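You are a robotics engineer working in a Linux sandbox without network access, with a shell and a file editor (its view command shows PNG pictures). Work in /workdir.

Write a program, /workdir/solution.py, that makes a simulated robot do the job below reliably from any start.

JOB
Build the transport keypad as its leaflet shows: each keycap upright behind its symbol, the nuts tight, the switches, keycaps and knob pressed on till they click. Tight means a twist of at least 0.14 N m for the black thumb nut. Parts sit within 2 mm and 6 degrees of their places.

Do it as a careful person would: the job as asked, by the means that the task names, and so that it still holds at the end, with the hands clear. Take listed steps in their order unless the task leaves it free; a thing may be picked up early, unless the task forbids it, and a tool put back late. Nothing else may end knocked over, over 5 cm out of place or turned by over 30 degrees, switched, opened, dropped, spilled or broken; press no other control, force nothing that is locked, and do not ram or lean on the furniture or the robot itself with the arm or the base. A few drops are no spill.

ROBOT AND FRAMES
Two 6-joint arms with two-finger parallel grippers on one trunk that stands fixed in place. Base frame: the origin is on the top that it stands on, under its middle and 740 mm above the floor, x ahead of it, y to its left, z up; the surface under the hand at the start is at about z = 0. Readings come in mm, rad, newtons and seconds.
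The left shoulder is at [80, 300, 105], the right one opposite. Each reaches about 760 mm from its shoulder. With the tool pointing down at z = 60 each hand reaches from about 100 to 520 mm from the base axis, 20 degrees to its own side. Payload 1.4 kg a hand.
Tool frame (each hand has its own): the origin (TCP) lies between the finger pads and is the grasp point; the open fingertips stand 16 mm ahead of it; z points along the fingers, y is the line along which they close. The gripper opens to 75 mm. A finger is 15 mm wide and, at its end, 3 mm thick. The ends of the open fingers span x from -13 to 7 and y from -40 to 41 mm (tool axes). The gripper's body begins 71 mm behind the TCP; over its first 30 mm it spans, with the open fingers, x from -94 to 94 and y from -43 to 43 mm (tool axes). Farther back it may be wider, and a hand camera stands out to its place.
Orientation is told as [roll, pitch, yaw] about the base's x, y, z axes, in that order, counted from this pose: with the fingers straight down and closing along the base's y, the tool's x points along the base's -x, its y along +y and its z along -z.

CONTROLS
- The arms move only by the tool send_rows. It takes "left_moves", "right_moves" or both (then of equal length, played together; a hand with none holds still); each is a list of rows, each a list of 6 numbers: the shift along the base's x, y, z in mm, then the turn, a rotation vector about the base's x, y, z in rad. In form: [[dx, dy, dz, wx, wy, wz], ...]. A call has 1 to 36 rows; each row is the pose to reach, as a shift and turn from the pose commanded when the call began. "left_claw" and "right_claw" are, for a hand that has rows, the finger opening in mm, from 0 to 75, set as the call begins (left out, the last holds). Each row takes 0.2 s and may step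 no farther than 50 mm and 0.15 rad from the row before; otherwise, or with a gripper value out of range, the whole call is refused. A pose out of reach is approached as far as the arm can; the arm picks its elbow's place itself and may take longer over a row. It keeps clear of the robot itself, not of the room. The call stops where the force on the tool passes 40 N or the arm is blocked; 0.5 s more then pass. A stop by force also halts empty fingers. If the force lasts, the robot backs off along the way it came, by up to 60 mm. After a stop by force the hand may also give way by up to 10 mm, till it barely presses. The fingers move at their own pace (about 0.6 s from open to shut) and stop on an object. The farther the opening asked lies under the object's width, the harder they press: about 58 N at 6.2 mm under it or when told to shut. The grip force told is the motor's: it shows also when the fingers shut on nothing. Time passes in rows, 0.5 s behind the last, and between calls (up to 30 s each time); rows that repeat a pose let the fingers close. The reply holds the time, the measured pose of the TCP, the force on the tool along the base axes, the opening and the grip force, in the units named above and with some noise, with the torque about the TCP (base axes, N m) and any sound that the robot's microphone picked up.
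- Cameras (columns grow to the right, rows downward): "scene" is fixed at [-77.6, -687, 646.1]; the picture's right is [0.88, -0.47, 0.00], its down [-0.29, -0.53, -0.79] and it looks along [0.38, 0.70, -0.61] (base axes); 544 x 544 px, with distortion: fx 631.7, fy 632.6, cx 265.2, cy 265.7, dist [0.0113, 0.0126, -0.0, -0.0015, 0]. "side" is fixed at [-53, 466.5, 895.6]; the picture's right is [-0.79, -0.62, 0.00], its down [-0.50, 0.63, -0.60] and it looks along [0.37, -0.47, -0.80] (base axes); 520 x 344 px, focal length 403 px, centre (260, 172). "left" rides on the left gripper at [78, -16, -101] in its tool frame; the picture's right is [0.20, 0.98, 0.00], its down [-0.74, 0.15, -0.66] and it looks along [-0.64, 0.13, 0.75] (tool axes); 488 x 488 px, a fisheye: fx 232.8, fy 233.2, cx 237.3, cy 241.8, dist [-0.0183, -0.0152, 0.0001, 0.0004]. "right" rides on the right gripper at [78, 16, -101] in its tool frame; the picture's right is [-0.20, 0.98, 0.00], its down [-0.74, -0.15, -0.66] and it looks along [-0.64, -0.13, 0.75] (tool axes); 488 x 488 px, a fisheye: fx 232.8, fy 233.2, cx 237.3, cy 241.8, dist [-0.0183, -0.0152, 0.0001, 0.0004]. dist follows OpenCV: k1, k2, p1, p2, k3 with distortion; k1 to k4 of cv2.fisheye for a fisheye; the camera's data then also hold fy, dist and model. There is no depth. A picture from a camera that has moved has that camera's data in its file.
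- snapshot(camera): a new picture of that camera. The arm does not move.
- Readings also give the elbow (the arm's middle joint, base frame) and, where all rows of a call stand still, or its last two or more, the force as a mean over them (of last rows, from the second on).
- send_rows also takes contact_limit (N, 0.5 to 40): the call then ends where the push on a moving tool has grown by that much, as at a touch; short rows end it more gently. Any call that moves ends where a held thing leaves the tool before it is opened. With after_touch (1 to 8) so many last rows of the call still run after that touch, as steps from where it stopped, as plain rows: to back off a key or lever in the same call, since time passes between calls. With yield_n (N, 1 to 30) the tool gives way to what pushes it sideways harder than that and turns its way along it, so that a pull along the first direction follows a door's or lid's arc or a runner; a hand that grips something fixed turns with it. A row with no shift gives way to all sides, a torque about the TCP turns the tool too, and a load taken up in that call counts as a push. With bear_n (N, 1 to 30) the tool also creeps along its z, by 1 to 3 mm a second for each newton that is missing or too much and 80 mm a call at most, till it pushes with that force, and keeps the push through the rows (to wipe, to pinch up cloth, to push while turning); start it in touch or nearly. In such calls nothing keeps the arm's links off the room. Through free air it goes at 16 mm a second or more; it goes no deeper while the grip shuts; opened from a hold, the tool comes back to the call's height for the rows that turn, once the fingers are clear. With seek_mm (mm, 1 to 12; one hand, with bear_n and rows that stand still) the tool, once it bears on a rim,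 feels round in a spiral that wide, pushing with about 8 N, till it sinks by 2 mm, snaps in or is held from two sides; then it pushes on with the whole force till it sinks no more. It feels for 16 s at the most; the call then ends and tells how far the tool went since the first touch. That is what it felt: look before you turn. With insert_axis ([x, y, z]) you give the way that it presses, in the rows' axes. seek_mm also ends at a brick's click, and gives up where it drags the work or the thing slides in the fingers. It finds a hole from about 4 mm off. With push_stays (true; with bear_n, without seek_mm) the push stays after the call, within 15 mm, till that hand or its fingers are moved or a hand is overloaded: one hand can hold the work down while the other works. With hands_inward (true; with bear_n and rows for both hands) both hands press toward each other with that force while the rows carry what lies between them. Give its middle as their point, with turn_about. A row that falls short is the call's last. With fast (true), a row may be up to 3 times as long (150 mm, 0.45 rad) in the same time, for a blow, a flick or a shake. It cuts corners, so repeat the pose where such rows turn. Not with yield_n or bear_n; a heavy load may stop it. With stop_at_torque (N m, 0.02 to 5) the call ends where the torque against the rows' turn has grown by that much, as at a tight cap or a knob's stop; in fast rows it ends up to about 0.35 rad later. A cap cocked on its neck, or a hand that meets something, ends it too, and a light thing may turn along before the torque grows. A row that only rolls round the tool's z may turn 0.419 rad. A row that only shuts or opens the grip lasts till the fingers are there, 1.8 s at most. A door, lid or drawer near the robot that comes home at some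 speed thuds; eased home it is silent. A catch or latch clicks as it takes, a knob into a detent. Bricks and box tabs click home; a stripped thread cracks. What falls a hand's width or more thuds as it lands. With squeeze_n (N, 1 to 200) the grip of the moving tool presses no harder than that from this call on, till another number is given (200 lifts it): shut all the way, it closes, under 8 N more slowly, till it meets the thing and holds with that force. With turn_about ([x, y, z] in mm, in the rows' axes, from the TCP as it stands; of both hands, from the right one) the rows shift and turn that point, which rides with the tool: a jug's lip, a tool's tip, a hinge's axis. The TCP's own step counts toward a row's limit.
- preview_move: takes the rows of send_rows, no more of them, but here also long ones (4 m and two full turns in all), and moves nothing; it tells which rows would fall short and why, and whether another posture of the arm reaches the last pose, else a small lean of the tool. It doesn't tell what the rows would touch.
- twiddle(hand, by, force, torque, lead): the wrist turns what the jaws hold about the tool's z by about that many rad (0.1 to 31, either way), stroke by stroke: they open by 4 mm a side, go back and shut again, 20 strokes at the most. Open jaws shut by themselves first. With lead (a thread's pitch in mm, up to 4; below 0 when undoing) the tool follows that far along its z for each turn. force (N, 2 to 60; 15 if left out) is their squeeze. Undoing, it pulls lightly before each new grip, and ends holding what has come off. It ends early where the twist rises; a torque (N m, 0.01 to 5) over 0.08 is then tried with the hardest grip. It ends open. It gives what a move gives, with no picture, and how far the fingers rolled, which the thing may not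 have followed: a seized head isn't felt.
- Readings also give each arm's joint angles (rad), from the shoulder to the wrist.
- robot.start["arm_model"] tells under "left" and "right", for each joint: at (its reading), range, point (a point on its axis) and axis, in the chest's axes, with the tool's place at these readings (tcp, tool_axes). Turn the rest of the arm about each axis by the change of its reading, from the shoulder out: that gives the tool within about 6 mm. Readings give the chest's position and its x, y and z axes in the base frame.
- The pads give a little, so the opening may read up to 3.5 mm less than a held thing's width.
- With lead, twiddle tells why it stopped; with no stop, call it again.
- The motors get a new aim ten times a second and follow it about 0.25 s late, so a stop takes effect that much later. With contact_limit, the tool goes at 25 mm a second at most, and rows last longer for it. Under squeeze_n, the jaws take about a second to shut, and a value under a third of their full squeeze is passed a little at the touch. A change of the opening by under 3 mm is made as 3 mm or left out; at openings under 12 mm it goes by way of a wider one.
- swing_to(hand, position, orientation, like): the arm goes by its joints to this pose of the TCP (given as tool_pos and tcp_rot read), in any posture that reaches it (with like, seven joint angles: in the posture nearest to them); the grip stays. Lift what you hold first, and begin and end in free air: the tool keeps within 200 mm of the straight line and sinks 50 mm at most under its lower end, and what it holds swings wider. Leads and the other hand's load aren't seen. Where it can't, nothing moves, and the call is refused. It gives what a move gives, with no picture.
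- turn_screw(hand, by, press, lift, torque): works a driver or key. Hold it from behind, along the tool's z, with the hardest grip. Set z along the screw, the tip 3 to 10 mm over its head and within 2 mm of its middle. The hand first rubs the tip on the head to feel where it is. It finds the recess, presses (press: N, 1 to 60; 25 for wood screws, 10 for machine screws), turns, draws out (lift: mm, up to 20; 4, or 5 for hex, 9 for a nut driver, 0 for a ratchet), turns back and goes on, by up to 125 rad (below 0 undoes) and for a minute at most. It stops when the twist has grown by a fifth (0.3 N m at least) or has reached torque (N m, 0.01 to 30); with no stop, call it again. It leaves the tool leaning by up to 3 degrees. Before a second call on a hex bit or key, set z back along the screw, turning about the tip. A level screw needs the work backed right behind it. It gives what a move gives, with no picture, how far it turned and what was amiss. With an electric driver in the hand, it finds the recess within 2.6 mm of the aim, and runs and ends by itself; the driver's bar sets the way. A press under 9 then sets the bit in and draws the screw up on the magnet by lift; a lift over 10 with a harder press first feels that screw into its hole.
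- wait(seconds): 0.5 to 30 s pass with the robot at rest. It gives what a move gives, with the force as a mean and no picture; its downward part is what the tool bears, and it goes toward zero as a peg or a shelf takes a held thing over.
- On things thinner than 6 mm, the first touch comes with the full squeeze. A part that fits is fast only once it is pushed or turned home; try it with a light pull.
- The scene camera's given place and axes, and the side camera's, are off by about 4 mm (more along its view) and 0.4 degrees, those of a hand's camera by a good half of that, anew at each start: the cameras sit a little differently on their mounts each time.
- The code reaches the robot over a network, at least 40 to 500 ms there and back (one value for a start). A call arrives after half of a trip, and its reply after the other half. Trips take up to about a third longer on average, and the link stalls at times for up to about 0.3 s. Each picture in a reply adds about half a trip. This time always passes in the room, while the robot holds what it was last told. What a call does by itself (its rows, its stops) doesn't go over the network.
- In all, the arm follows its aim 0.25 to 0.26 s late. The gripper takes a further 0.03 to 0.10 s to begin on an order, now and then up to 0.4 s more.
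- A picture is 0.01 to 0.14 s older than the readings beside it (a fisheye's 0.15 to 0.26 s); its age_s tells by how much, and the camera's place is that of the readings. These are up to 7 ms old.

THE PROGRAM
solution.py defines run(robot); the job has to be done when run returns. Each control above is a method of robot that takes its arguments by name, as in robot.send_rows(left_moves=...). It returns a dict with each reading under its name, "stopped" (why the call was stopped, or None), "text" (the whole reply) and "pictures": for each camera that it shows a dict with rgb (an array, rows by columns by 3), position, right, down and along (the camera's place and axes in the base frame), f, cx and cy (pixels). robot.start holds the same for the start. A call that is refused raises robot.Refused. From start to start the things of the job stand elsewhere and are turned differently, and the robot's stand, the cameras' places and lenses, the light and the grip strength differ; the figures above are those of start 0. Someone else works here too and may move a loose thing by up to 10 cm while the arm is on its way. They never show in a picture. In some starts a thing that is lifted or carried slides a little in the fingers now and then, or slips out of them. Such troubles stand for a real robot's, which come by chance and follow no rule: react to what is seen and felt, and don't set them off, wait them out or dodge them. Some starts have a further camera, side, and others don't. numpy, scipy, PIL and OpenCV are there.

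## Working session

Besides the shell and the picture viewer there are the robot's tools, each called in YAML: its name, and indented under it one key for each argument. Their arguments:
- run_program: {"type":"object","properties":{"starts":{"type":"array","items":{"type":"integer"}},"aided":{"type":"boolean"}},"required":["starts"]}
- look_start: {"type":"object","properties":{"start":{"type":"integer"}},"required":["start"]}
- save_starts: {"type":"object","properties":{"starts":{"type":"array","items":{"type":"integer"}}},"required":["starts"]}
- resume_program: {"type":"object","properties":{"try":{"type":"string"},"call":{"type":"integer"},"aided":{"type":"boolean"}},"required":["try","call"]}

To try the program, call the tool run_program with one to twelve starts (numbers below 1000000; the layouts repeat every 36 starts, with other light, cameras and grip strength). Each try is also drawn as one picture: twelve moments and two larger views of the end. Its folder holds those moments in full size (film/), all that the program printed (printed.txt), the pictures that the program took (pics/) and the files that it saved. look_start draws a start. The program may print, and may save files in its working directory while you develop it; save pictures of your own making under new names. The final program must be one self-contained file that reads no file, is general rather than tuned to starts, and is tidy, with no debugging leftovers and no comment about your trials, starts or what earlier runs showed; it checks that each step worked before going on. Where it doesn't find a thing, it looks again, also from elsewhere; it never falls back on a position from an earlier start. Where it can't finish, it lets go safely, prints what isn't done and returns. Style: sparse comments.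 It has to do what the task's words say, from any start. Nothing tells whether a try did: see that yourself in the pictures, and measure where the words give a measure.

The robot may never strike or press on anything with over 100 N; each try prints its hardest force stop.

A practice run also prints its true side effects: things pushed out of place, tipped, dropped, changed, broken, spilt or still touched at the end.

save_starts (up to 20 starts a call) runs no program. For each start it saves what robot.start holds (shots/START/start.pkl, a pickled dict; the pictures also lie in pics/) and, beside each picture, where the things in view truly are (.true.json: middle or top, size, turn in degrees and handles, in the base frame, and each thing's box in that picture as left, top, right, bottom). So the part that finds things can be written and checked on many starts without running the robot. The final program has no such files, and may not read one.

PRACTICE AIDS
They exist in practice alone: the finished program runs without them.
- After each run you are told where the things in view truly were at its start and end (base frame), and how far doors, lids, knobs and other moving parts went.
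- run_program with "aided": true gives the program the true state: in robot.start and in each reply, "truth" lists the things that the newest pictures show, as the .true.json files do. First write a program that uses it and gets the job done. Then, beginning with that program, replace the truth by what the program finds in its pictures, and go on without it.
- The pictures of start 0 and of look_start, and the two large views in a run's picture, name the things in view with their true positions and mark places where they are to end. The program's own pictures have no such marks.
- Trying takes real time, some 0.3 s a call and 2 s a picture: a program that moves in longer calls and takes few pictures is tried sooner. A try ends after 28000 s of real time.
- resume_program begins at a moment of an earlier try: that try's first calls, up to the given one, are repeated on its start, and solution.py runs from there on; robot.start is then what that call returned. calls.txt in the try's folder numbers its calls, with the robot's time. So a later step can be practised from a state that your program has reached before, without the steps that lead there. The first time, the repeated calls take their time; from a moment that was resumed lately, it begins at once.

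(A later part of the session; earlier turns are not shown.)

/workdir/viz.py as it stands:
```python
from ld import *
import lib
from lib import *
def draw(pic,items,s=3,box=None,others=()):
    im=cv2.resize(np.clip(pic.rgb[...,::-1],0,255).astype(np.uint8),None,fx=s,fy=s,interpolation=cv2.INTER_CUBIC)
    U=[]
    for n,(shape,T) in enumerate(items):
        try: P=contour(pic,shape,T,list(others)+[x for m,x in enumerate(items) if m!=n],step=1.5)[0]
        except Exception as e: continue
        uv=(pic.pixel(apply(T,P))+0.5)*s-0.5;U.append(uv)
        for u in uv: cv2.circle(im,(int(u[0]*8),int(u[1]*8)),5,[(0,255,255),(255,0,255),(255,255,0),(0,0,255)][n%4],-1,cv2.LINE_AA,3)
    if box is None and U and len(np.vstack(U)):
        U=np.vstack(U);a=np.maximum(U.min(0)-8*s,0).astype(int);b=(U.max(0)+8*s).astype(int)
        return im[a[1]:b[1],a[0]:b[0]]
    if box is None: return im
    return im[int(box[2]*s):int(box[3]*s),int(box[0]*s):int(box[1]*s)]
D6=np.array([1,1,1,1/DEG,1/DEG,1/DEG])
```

View /workdir/v/a.png

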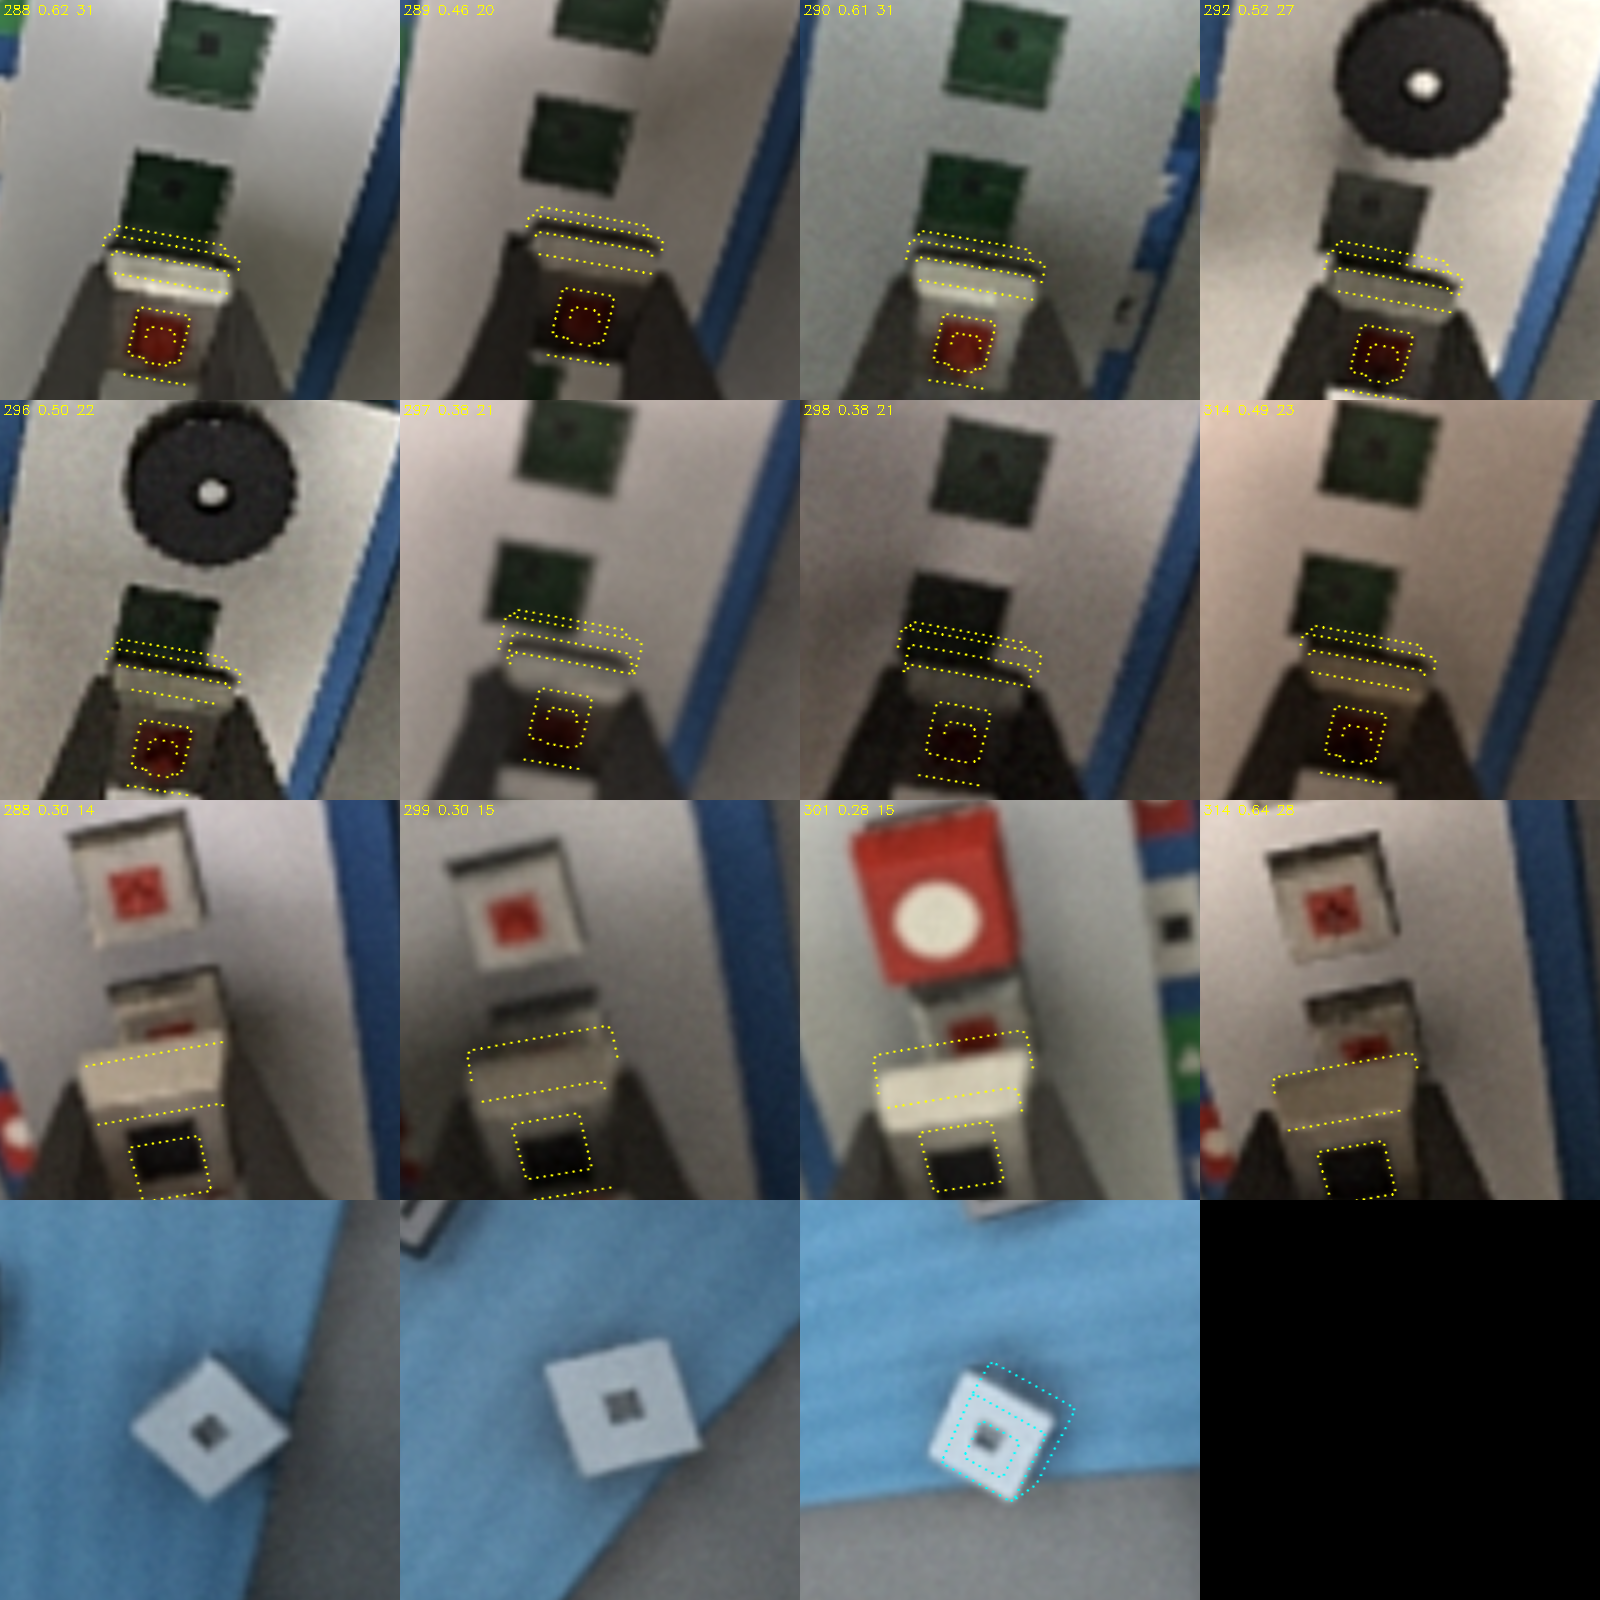

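```bash
cd /workdir; f=runs/021_start296/out.txt; sed -n '/^\[472 /,/^\[492 /p' $f | grep -v 'route\|unlike\|fit base' | cut -c1-125;  sed -n '/^\[576 /,/^\[606 /p' $f | grep -v 'route\|unlike\|fit base' | cut -c1-125 | awk 'NR<24 || /fit/' ; python show.py -z 21:296 474 510 545 578 592 595
```

```text
[472 t898] l 6 {'n': 40, 'claw': 0.0} [213.9 115.1  30.9] y4.1 t0.2 F [-0.6  0.5  0.6] Tz 0.02 w 13.00 37.70
[472 t898] # grip switch -0.10 [-0.24  0.23  0.43  0.2   0.08  0.06]
[473 t901] l 11  [268.7 -70.7  73. ] y28.6 t1.0 F [-1.2  2.1 -0.8] Tz -0.04 w 13.00 37.90
[474 t901]   fit plate 0.94 284 s0 [ 0.01  0.15  0.08 -0.11 -0.07 -0.  ] sd [0.2  0.15 0.29] 0.06s
[474 t901]   fit switch 0.48 28 s26 [-7.06 -1.05  7.94  0.02 -3.59 -0.44] sd [0.48 0.19 0.48] 0.04s
[474 t901]   fit switch 0.41 20 s8 [-1.3   0.21 -3.85 -0.25  1.24 -0.08] sd [1.03 0.19 1.29] 0.04s
[474 t901]   fit switch 0.61 30 s2 [-1.43 -0.48  5.4   0.68 -8.66 -0.09] sd [3.69 0.23 4.82] 0.04s
[475 t903] l 3  [265.3 -71.3  52.1] y27.8 t8.3 F [ 1.2 -1.2  0.6] Tz 0.00 w 13.00 37.50
[476 t904] l 1  [265.9 -70.2  51.5] y27.7 t8.6 F [-0.3 -0.3  0.4] Tz 0.03 w 13.00 38.10
[477 t905] l 1  [267.6 -69.8  51.6] y28.0 t9.2 F [ 3.1 -3.1  2.5] Tz -0.03 w 13.00 37.40
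[478 t906] l 1  [267.3 -69.3  51. ] y28.0 t9.1 F [-1.4  1.5  0.9] Tz 0.00 w 13.00 38.20
[479 t907] l 1  [267.6 -69.6  51.1] y28.2 t8.9 F [ 1.8 -2.4  4.1] Tz -0.04 w 13.00 38.00
[480 t908] l 1  [267.7 -69.8  50.9] y27.8 t8.9 F [ 2.3 -2.4  5.8] Tz -0.02 w 13.00 38.00
[481 t909] l 1  [267.3 -69.6  50.6] y27.9 t8.9 F [ 1.1 -1.4  5.5] Tz 0.00 w 13.00 37.40
[481 t909] # lowered switch 6.73 [ 0.28 -0.67] [0. 0.] False
[482 t910] l 1  [267.2 -69.5  50.9] y27.9 t8.9 F [-0.7  0.8  2.4] Tz -0.03 w 13.00 37.10
[483 t911] l 1  [267.8 -69.   50.2] y27.9 t8.8 F [-2.9  4.   1.4] Tz 0.02 w 13.00 38.00
[484 t912] l 1  [267.5 -69.4  50.8] y28.0 t8.7 F [-0.9  1.4  1.5] Tz -0.01 w 13.00 37.70
[485 t913] l 1  [267.7 -69.5  50.8] y28.1 t8.7 F [-3.2  2.9  2. ] Tz -0.02 w 13.00 37.20
[486 t914] l 1  [267.9 -69.3  50.7] y28.0 t8.5 F [-1.4  1.1  2.4] Tz -0.02 w 13.00 37.50
[487 t915] l 1  [267.9 -69.4  50.8] y28.0 t8.5 F [-0.5  1.7  1.9] Tz -0.01 w 13.00 37.60
[488 t916] l 1  [269.  -70.6  48.9] y27.8 t8.6 F [ 2.2 -3.3  2.6] Tz 0.05 w 13.00 37.80
[489 t917] l 1  [268.9 -71.   47.2] y28.0 t8.4 F [ 3.5 -3.3  3.8] Tz 0.00 w 13.00 37.90
[490 t918] l 1  [268.6 -70.3  46.6] y27.8 t8.3 F [-0.3  0.4  3.4] Tz 0.05 w 13.00 37.30
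[491 t919] l 1  [268.6 -70.7  46.8] y28.0 t8.4 F [ 1.3 -1.4  3.8] Tz -0.02 w 13.00 37.90
[492 t920] l 1  [268.7 -70.9  46. ] y27.9 t8.4 F [1.1 0.4 6.4] Tz 0.00 w 13.00 38.00
[576 t1006] l 1  [270.  -65.6  49.9] y28.1 t14.4 F [-2.1  2.9  3.7] Tz -0.02 w 13.00 37.80
[576 t1006] == set_down left [213.67 114.89   7.99  -0.    -0.     4.18] cpu80
[577 t1009] l 11  [228.4  93.5  22.8] y3.9 t10.1 F [ 2.1 -4.6  8.9] Tz 0.00 w 13.00 38.10
[578 t1009]   fit rack 0.03 5 s4 [ 1.28 -0.55  0.18 -0.01 -0.1  -0.3 ] sd [0.6  0.65 0.62] 0.06s
[578 t1009]   fit rack 0.43 96 s12 [-4.12  0.04 -0.02  0.01  0.03 -8.24] sd [2.09 2.1  0.62] 0.17s
[578 t1009]   fit rack 0.42 100 s15 [ -8.07 -26.8   -0.74  -0.31  -0.05  -8.2 ] sd [8.02 8.03 0.62] 0.17s
[578 t1009]   fit switch 0.82 39 s5 [-0.68 -0.2   1.55  0.18  5.04  0.32] sd [0.61 0.17 1.32] 0.03s
[579 t1011] l 1  [217.4 122.5  23.3] y4.6 t11.6 F [ 3.5 -4.4  5.8] Tz -0.03 w 13.00 37.90
[580 t1012] l 1  [207.7 133.   27.1] y4.0 t14.3 F [-1.  -1.2  0.6] Tz 0.00 w 13.10 38.00
[581 t1013] l 1  [212.8 128.3  29.5] y4.4 t13.9 F [-1.4  1.6 -0.9] Tz -0.03 w 13.10 37.80
[582 t1014] l 1  [217.4 121.2  30. ] y4.4 t12.6 F [-0.6  0.4 -1.2] Tz -0.01 w 13.10 37.90
[583 t1015] l 1  [219.4 116.   32.5] y4.2 t12.0 F [ 2.7 -1.5 -0.3] Tz 0.05 w 13.10 37.80
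[584 t1016] l 1  [218.7 113.8  32.9] y4.0 t11.7 F [ 0.1 -0.1  0. ] Tz -0.06 w 13.10 38.40
[585 t1017] l 1  [217.1 113.9  30.2] y3.7 t12.0 F [ 0.8 -0.9  0.7] Tz -0.01 w 13.10 37.70
[586 t1018] l 1  [217.7 114.9  28.7] y3.9 t11.8 F [-3.3  1.   0.5] Tz 0.01 w 13.10 37.80
[587 t1019] l 1  [218.7 114.8  26.4] y4.1 t11.7 F [ 2.1 -0.6  1.3] Tz 0.00 w 13.10 37.80
[588 t1020] l 1  [218.4 115.3  23.6] y4.6 t11.7 F [ 0.4 -0.5  3.2] Tz 0.01 w 13.10 38.30
[589 t1021] l 1  [218.7 114.9  22.8] y4.2 t11.8 F [-0.4  0.8  5.9] Tz 0.01 w 13.10 37.90
[590 t1022] l 1  [218.3 115.3  23. ] y4.3 t12.0 F [-1.   0.6  4.1] Tz -0.02 w 13.10 38.00
[591 t1024] l 4 {'claw': 27.1} [217.5 116.3  20.8] y4.3 t11.8 F [-0.2  0.3  1.4] Tz 0.01 w 27.10 0.10
[592 t1026] l 5  [215.9 117.2  34. ] y4.4 t12.3 F [-0.1 -0.  -1. ] Tz 0.01 w 27.10 0.00
[593 t1026]   fit rack 0.02 5 s1 [ 0.85 -0.46  0.21 -0.02 -0.09 -0.17] sd [0.64 0.72 0.67] 0.06s
[593 t1026]   fit rack 0.37 85 s66 [-13.8   -2.23  -0.46  -0.12   0.14 -13.46] sd [2.1  2.13 0.67] 0.16s
[593 t1026]   fit rack 0.37 85 s4 [-14.06  -3.38  -0.04  -0.01   0.01 -13.5 ] sd [8.03 8.03 0.67] 0.15s
[593 t1026]   fit switch 0.82 65 s2 [-1.   -0.23 -4.74 -0.2   0.2   0.28] sd [3.58 3.55 0.5 ] 0.04s
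[593 t1026] == fit_on switch cpu81
[595 t1028]   fit rack 0.02 3 s0 [-0.34  0.13 -0.14 -0.01  0.03  0.06] sd [0.6  0.73 0.66] 0.06s
[595 t1028]   fit rack 0.32 80 s53 [-11.35  -2.4   -0.58  -0.13   0.11 -13.5 ] sd [2.09 2.13 0.66] 0.15s
[595 t1028]   fit rack 0.32 80 s4 [-12.24  -5.93  -0.07  -0.03   0.   -13.51] sd [8.02 8.03 0.66] 0.16s
[595 t1028]   fit switch 0.88 64 s3 [ 1.39 -0.57 -1.81  0.42  0.03  0.89] sd [0.57 0.48 0.47] 0.03s
[597 t1031]   fit rack 0.02 4 s0 [ 0.03 -0.07  0.    0.    0.   -0.02] sd [0.57 0.71 0.65] 0.06s
[597 t1031]   fit rack 0.33 83 s54 [-11.4   -2.88  -0.59  -0.18   0.07 -13.48] sd [2.08 2.12 0.65] 0.15s
[597 t1031]   fit rack 0.33 83 s4 [-12.12  -5.67  -0.06  -0.03   0.   -13.49] sd [8.02 8.03 0.65] 0.16s
[597 t1031]   fit switch 0.83 63 s4 [ 1.38 -0.06 -2.82  1.27 -0.82 -0.27] sd [0.39 0.29 0.47] 0.03sTraceback (most recent call last):
  File "/workdir/show.py", line 27, in <module>
    v=V[int(n)];kinds=[d[0] for d in v['drawn']]
      ~^^^^^^^^
KeyError: 592
```

View /workdir/v/a.png

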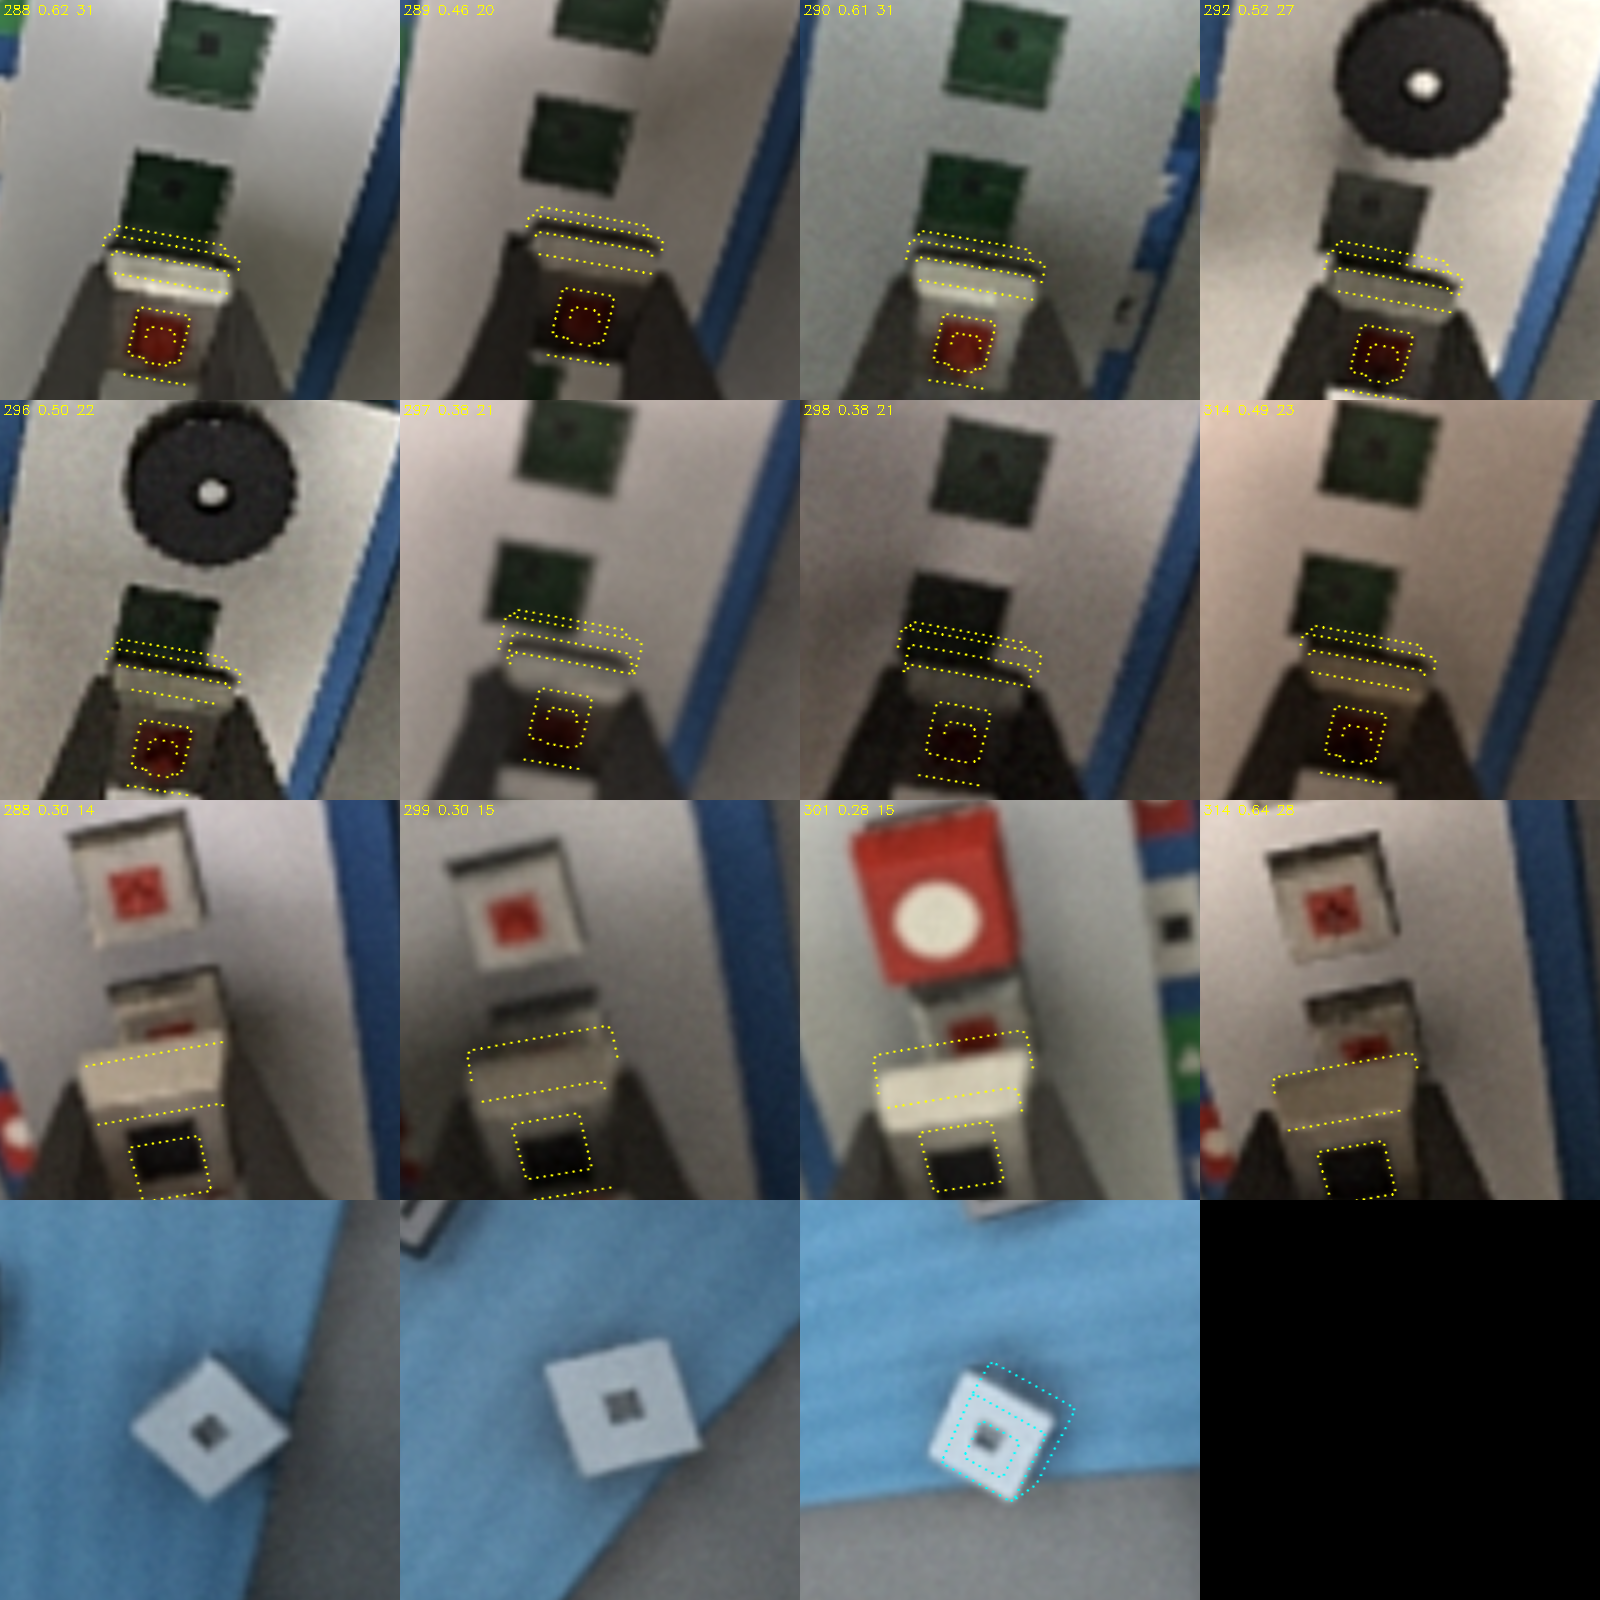

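```bash
cd /workdir; wc -l src/*.py; cat build.py; cat src/i_job.py
```

```text
  103 src/a_geo.py
    4 src/a_zdev.py
   41 src/b_kin.py
  235 src/c_cam.py
   85 src/d_parts.py
  159 src/e_map.py
  155 src/f_arm.py
  205 src/g_see.py
  221 src/h_plan.py
  341 src/i_job.py
 1549 total
import glob,sys
src=''.join(open(f).read() for f in sorted(glob.glob('/workdir/src/*.py')))
open('/workdir/lib.py','w').write(src)

# ---------------------------------------------------------------- the job

class Job(Bench):
    def __init__(self, robot):
        super().__init__(robot)
        self.working = None

    def park(self, arm):
        self.travel(arm, from_stance(arm.name, np.array([0, 260, 190, 0, 0, 0])))

    def travel(self, arm, goal, **options):
        if self.working not in (None, arm):
            self.park(self.working)
        self.working = arm
        path = self.route(arm, goal)
        if not arm.send(path + path[-1:] * 2, **options):
            raise Setback('the way was blocked')
        arm.trim()

    def visit(self, point, roll=0., arms=None):
        """A near view of a point."""
        (cost, goal), arm = min(((self.vantage(arm, np.asarray(point, float), roll), arm) for arm in arms or self.arms),
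                                key=lambda o: o[0][0] - 0.5 * (o[1] is self.working))
        if np.isinf(cost):
            raise Setback('no view of the place')
        self.travel(arm, goal, claw=75)
        return View(arm, self.things)

    def look(self, arm, *wanted):
        """Measure the wanted things along with the nearest large one."""
        view = View(arm, self.things)
        others = [t for t in (*self.trays, self.base) if t.T is not None and t not in wanted]
        others.sort(key=lambda t: norm((t.pose - arm.pose)[:2, 3]))
        if not any(t.large and t is not arm.held for t in wanted):
            view.see(others[0])
        return view, [view.see(t) for t in wanted]

    def scan(self, view, parts):
        """Check what is known in a view, and look for those of parts that are missing."""
        for thing in self.things:
            if thing.known and thing.large and view.covers(thing):
                view.see(thing)
        for part in parts:
            if part.T is None and part.large:
                view.find_large(part, *LARGE[part.kind])
            elif part.T is not None and not part.parent and view.covers(part):
                view.confirm(part)
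        if any(part.T is None and not part.large for part in parts):
            view.find_small(self.small, parts, self.ground)

    def survey(self):
        for arm, tray in zip(self.arms, self.trays):
            View(arm, self.things, Picture(arm.reply['pictures'][arm.name])).fit_fingers()
            side = np.sign(FEET[arm.name][1])
            for swing in (max(side * arm.q[0], 0.15), -0.3, -0.95):
                arm.move(from_stance(arm.name, np.array([side * swing, 260, 210, 0, 0, 0])), hold=2)
                view = View(arm, self.things)
                arm.cast = colour_cast(view.pic)
                if tray.T is None:
                    view.find_large(tray, TRAY_TOP, LYING, 0.7)
                self.scan(view, [self.base] * (tray.T is not None))
            arm.move(from_stance(arm.name, np.array([0, 260, 190, 0, 0, 0])))
        if any(tray.T is None for tray in self.trays):
            raise Stuck('the trays are not to be seen')
        kits = [self.board, self.plate, *self.switches], [*self.nuts, *self.caps, self.knob]
        for arm, tray, kit in list(zip(self.arms, self.trays, kits))[::-1]:
            for x, y, roll in ((60, 55, 0), (60, -55, -0.6), (-70, -50, -0.9), (-70, 50, 0.9)):
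                self.scan(self.visit(apply(tray.T, (x, y, TRAY_TOP)), roll, [arm]), kit)
        for part in (self.board, self.base):
            for x, roll in ((-40, 0.5), (40, -0.5)):
                if part.T is not None:
                    self.scan(self.visit(apply(part.T, (x, 0, 10)), roll), [part, self.plate])

    def find(self, part):
        """Search round where a part was last, then all over the work place."""
        points = [apply(t.T, (x, y, TRAY_TOP)) for t in self.trays for x in (-80, 70) for y in (-75, 75)]
        middle = np.mean(points, 0)
        points += [middle + (x, y, 0) for x in (-130, 0, 110) for y in (-70, 70)]
        near = part.last if part.last is not None else self.trays[part not in self.switches and not part.large].T[:3, 3]
        points.sort(key=lambda p: norm(p - near))
        points = [near + (x, y, 0) for x, y in ((0, 0), (70, 0), (-60, 0), (0, 90), (0, -90))] + points
        for k, point in enumerate(points):
            with contextlib.suppress(Setback):
                self.scan(self.visit((*point[:2], 12), 0.6 * (k % 3 - 1)), [p for p in (self.base, *self.parts) if not p.done])
            if part.T is not None:
                return
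        raise Stuck(f'the {part.kind} is not to be found')

    def pick(self, arm, part, grip):
        width, planned = part.widths[grip[1]], part.pose
        self.travel(arm, up(planned @ part.grips[grip], RISE), claw=width + SPARE)
        view, _ = self.look(arm)
        if not view.confirm(part):
            raise Setback(f'the {part.kind} is not where it was')
        change = untwist(inv(planned) @ part.pose)
        if norm(change[:3]) > 8 or norm(change[3:]) > 0.15:
            raise Setback(f'the {part.kind} lies otherwise than thought')
        arm.move(up(part.pose @ part.grips[grip], 8), step=10, hold=2)
        self.look(arm, part)
        goal = part.pose @ part.grips[grip]
        arm.settle(goal, 1.2 if part.large else 0.8, 0.7 if part.large else 0.5, tries=8)
        across, high = arm.miss(goal)
        if across > 3 or high > 2.5:
            raise Setback('something is in the way of the fingers')
        arm.stay(6, claw=0, squeeze_n=part.squeeze)
        note('grip', part.kind, arm.width - width, untwist(inv(goal) @ arm.pose))
        if not -3.5 < arm.width - width < 0.9:
            arm.stay(3, claw=width + SPARE)
            raise Setback(f'the {part.kind} is not held right')
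        part.origin = part.pose
        arm.hold(part, inv(part.grips[grip] @ twist(untwist(inv(goal) @ arm.pose) * (1, 0, 1, 0, 1, 0))))
        if part.large:
            arm.move(up(goal, RISE), step=10)
            arm.settle(up(goal, RISE), 5, 2.5)

    def release(self, arm, T, spread, parent=None, play=NUDGED):
        """Let go of the held part, now at T on parent, and back off to see it."""
        part = arm.held
        arm.steer(arm.pose)
        arm.held, arm.clicked = None, False
        part.put(T, spread, parent, play)
        arm.stay(4, claw=min(arm.width + SPARE, 75))
        arm.move(up(arm.pose, RISE), step=15, hold=2)

    def set_down(self, arm, place):
        part, arm.clicked = arm.held, False
        self.travel(arm, up(place, 20) @ inv(part.T))
        self.look(arm, part)
        if abs(arm.lower(place @ inv(part.T), 5, 2)) > 6:
            raise Setback('the place is not free')
        self.release(arm, place, np.array(LARGE[part.kind][1] if part.large else LYING) / 3)
        if not self.look(arm, part)[1][0]:
            part.lose()
            raise Setback(f'the {part.kind} did not stay')

    def put_back(self):
        for arm in self.arms:
            if arm.held:
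                self.set_down(arm, arm.held.origin)

    def move_to(self, part, place):
        cost, arm, grip = self.best_grip(part, self.placing, place) if place is not None else (np.inf, None, None)
        if np.isinf(cost):
            raise Setback(f'no way to move the {part.kind}')
        self.pick(arm, part, grip)
        self.set_down(arm, place)

    def set_base(self, base):
        """Put the base where both hands reach it."""
        for part in (self.board, self.plate):
            if part.T is None:
                with contextlib.suppress(Stuck):
                    self.find(part)
        self.move_to(base, self.base_place())

    def fetch(self, part):
        """Take a part in a grip that suits its seat, by way of a stopover if need be; gives the hand."""
        for _ in range(3):
            cost, arm, grip = self.best_grip(part, self.seating, self.base.pose)
            if np.isfinite(cost):
                self.pick(arm, part, grip)
                return arm, part.spins[self.seating(arm, part, self.base.pose)[:, grip[1]].argmin()] @ inv(part.spins[grip[0]])
            if part is self.board:
                self.set_base(self.base)
            else:
                self.move_to(part, None if part.large else self.stopover(part))
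        raise Setback(f'no hand can bring the {part.kind}')

    def check_base(self, arm, *wanted):
        """Measure the base and things on or over it."""
        self.base.loosen(SHOVED)
        view, seen = self.look(arm, *dict.fromkeys([self.base, *wanted]))
        if not seen[0]:
            self.base.lose()
            raise Setback('the base is not where it was')
        return seen[-1]

    def aim_up(self, arm, part, seat):
        """Bring the held part over its seat, measuring both; gives the tool's pose with the part seated."""
        over = lambda aside: part.home.pose @ at(0, aside, part.hover) @ seat @ inv(part.T)
        asides = [y for y in (32, -32) if part.large and np.isfinite(self.strain(arm, over(y)[None]))][:1]
        for aside in (*asides, 0, 0, 0):
            self.travel(arm, over(aside))
            part.loosen(part.play / 20)
            self.check_base(arm, part.home, part)
            if arm.miss(over(0))[0] < 4:
                break
        return part.home.pose @ seat @ inv(part.T)

    def insert(self, arm, part, seat):
        """Feel for the seat, each time where it is likeliest after the misses so far."""
        steps = np.linspace(-2.4, 2.4, 17)
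        shifts = np.stack(np.meshgrid(steps, steps), -1).reshape(-1, 2)
        odds, arm.clicked = (1 + ((shifts / (0.9, 0.6)) ** 2).sum(1)) ** -1.5, False
        for attempt in range(9):
            if attempt % 3 == 0:
                goal = self.aim_up(arm, part, seat)
            axes = rz(yaw_of(goal))[:2, :2]
            height = arm.lower(at(*axes @ shifts[odds.argmax()]) @ goal, part.entry + 2.5, 0.8 if part.large else 0.5, 115 * part.large)
            tried = (arm.pose - goal)[:2, 3] @ axes
            note('lowered', part.kind, height, tried, shifts[odds.argmax()], arm.clicked)
            if (arm.clicked or height < part.sunk) and (not part.forces or arm.push(part.forces)):
                note('in', part.kind, attempt, untwist(inv(goal) @ arm.pose))
                return arm.miss(goal)[1]
            odds *= 1 - 0.8 * np.exp(-(norm(shifts - tried) / 0.8) ** 4)
            arm.steer(up(arm.pose, 4))
        raise Setback(f'the {part.kind} does not go on')

    def fit_on(self, part):
        arm, spin = self.fetch(part)
        seat = part.seat @ spin
        height = self.insert(arm, part, seat)
        if part.kind == 'nut':
            self.release(arm, up(seat, height), (.2, .2, 1.5, .005, .005, .001), part.home, (0, 0, 1, 0, 0, 0))
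        else:
            spread = (.4, .4, .2, .002, .002, .003) if part.large else (.2, .2, 1, .005, .005, .02)
            self.release(arm, seat, spread, part.home, np.array(spread) / 3)
        if part is self.plate:
            part.shape = plate_shape((55, 52, 35))
        seen = self.check_base(arm, part.home, part)
        note('seated', part.kind, seen, untwist(inv(seat) @ part.T))
        if not seen and not part.forces:
            part.lose()
            raise Setback(f'the {part.kind} is not on its seat')

    def screw(self, nut):
        """Run a nut down its stud stroke by stroke, till it lies on the plate and takes the twist."""
        arm = min(self.arms, key=lambda a: self.seating(a, nut, self.base.pose).min() - 0.3 * (a is self.working))
        tool = lambda yaw, z=0.: down(*apply(nut.pose, (0, 0, nut.grips[0, 0, 2, 3] + z)), yaw)
        yaws = np.arctan2(*(nut.pose[:3, 3] - FEET[arm.name])[1::-1]) + np.arange(-16, 17) * 0.135
        runs = ndimage.label(np.isfinite(self.strain(arm, tool(yaws), RISE)))[0]
        if not runs.any():
            raise Stuck('the nut is out of reach')
        yaws = yaws[runs == np.bincount(runs)[1:].argmax() + 1][::-1]
        self.travel(arm, tool(yaws[0], RISE), claw=nut.widths[0] + SPARE)
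        width, turned_down = nut.widths[0], 0
        for _ in range(int(26 * np.pi / (np.ptp(yaws) + 0.1)) + 5):
            self.check_base(arm, self.plate, nut)
            arm.settle(tool(yaws[0]), 1, 1.2)
            arm.stay(3, claw=0, squeeze_n=200)
            held, now, torque = abs(arm.width - width) < 2, 0, 0
            if held:
                arm.steer(tool(yaws[0], -2))
                stroke = [arm.as_read(tool(yaw, -2)) for yaw in yaws]
                done = arm.send(stroke, stop_at_torque=0.15)
                now = abs(np.array([yaw_of(inv(T) @ arm.read) for T in stroke])).argmin()
                held = abs(arm.width - width) < 2
                if held and not done:
                    arm.send([at(*arm.read[:3, 3], -more) @ at(*-arm.read[:3, 3]) @ arm.read for more in (.03, .05, .07, .07, .07)])
                    torque = arm.reply[arm.name + '_ft_torque'][2]
                note('stroke', done, now, len(yaws), 'h', nut.T[2, 3] - PLATE_TOP, arm.miss(tool(0))[1], 'T', torque, untwist(self.base.pose))
                arm.steer(arm.pose)
            arm.stay(3, claw=width + SPARE)
            self.base.loosen(NUDGED)
            nut.loosen((0, 0, .5, 0, 0, 0))
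            if not held:
                raise Setback('the nut is not held right')
            low = nut.T[2, 3] - PLATE_TOP < 1.8
            turned_down += low * (yaws[0] - yaws[now] + 6 * (not done))
            if low and (torque > 0.18 or turned_down > 20):
                arm.move(up(arm.pose, RISE), step=15, hold=2)
                self.check_base(arm, self.plate, nut)
                note('tight', nut.T[2, 3] - PLATE_TOP)
                return
            arm.send([arm.as_read(tool(yaw)) for yaw in (*yaws[now::-2], yaws[0], yaws[0])], fast=True)
        raise Stuck('the nut does not get tight')

    def persist(self, step, part):
        """Try a step again and again, finding anew what has gone."""
        for _ in range(8):
            try:
                self.put_back()
                for thing in (self.base, part):
                    if thing.T is None:
                        self.find(thing)
                return step(part)
            except Setback as trouble:
                print(f'{trouble}; trying again')
                with contextlib.suppress(Setback):
                    self.working.steer(up(self.working.pose, 15))
        raise Stuck(f'the {part.kind} could not be fitted')

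    def mount(self, part):
        if part.parent is not part.home:
            self.fit_on(part)
        if part.kind == 'nut':
            self.screw(part)
        part.done = True

    def effort(self, part):
        return self.best_grip(part, self.seating, self.base.pose)[0] if part.T is not None else np.inf

    def inspect(self):
        """The parts that can't be seen at their seats."""
        doubtful = [*self.nuts, *self.caps, self.knob]
        for x, roll in ((-70, 0.6), (70, -0.6), (-90, -0.6), (90, 0.6), (0, 0)):
            if doubtful:
                with contextlib.suppress(Setback):
                    view = self.visit(apply(self.base.T, (x, 0, STUD_TOP)), roll)
                    view.see(self.base)
                    view.see(self.plate)
                    doubtful = [p for p in doubtful if not (view.covers(p) and view.see(p) and view.unlike(p, p.pose) < 0.5)]
                    note('doubtful', [p.kind for p in doubtful])
        return doubtful

    def assemble(self):
        for group in ([self.board], [self.plate], self.nuts, self.switches, self.caps, [self.knob]):
            while any(not part.done for part in group):
                self.persist(self.mount, min((part for part in group if not part.done), key=self.effort))

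    def build(self):
        self.survey()
        self.persist(self.set_base, self.base)
        self.assemble()
        for part in self.inspect():
            part.lose()
            part.done = False
        self.assemble()

    def leave(self):
        """Let go of what is held, low over where it came from, and take the hands away."""
        with contextlib.suppress(Setback):
            self.put_back()
        for arm in self.arms:
            with contextlib.suppress(Setback):
                if arm.held:
                    self.release(arm, arm.held.pose, LYING)
                if arm is self.working:
                    self.park(arm)


def run(robot):
    job = Job(robot)
    try:
        job.build()
    except (Stuck, Setback, robot.Refused) as trouble:
        print(f'Stopped: {trouble}. Not done:', ', '.join(part.kind for part in job.parts if not part.done))
    else:
        print('The keypad is built.')
    job.leave()
```

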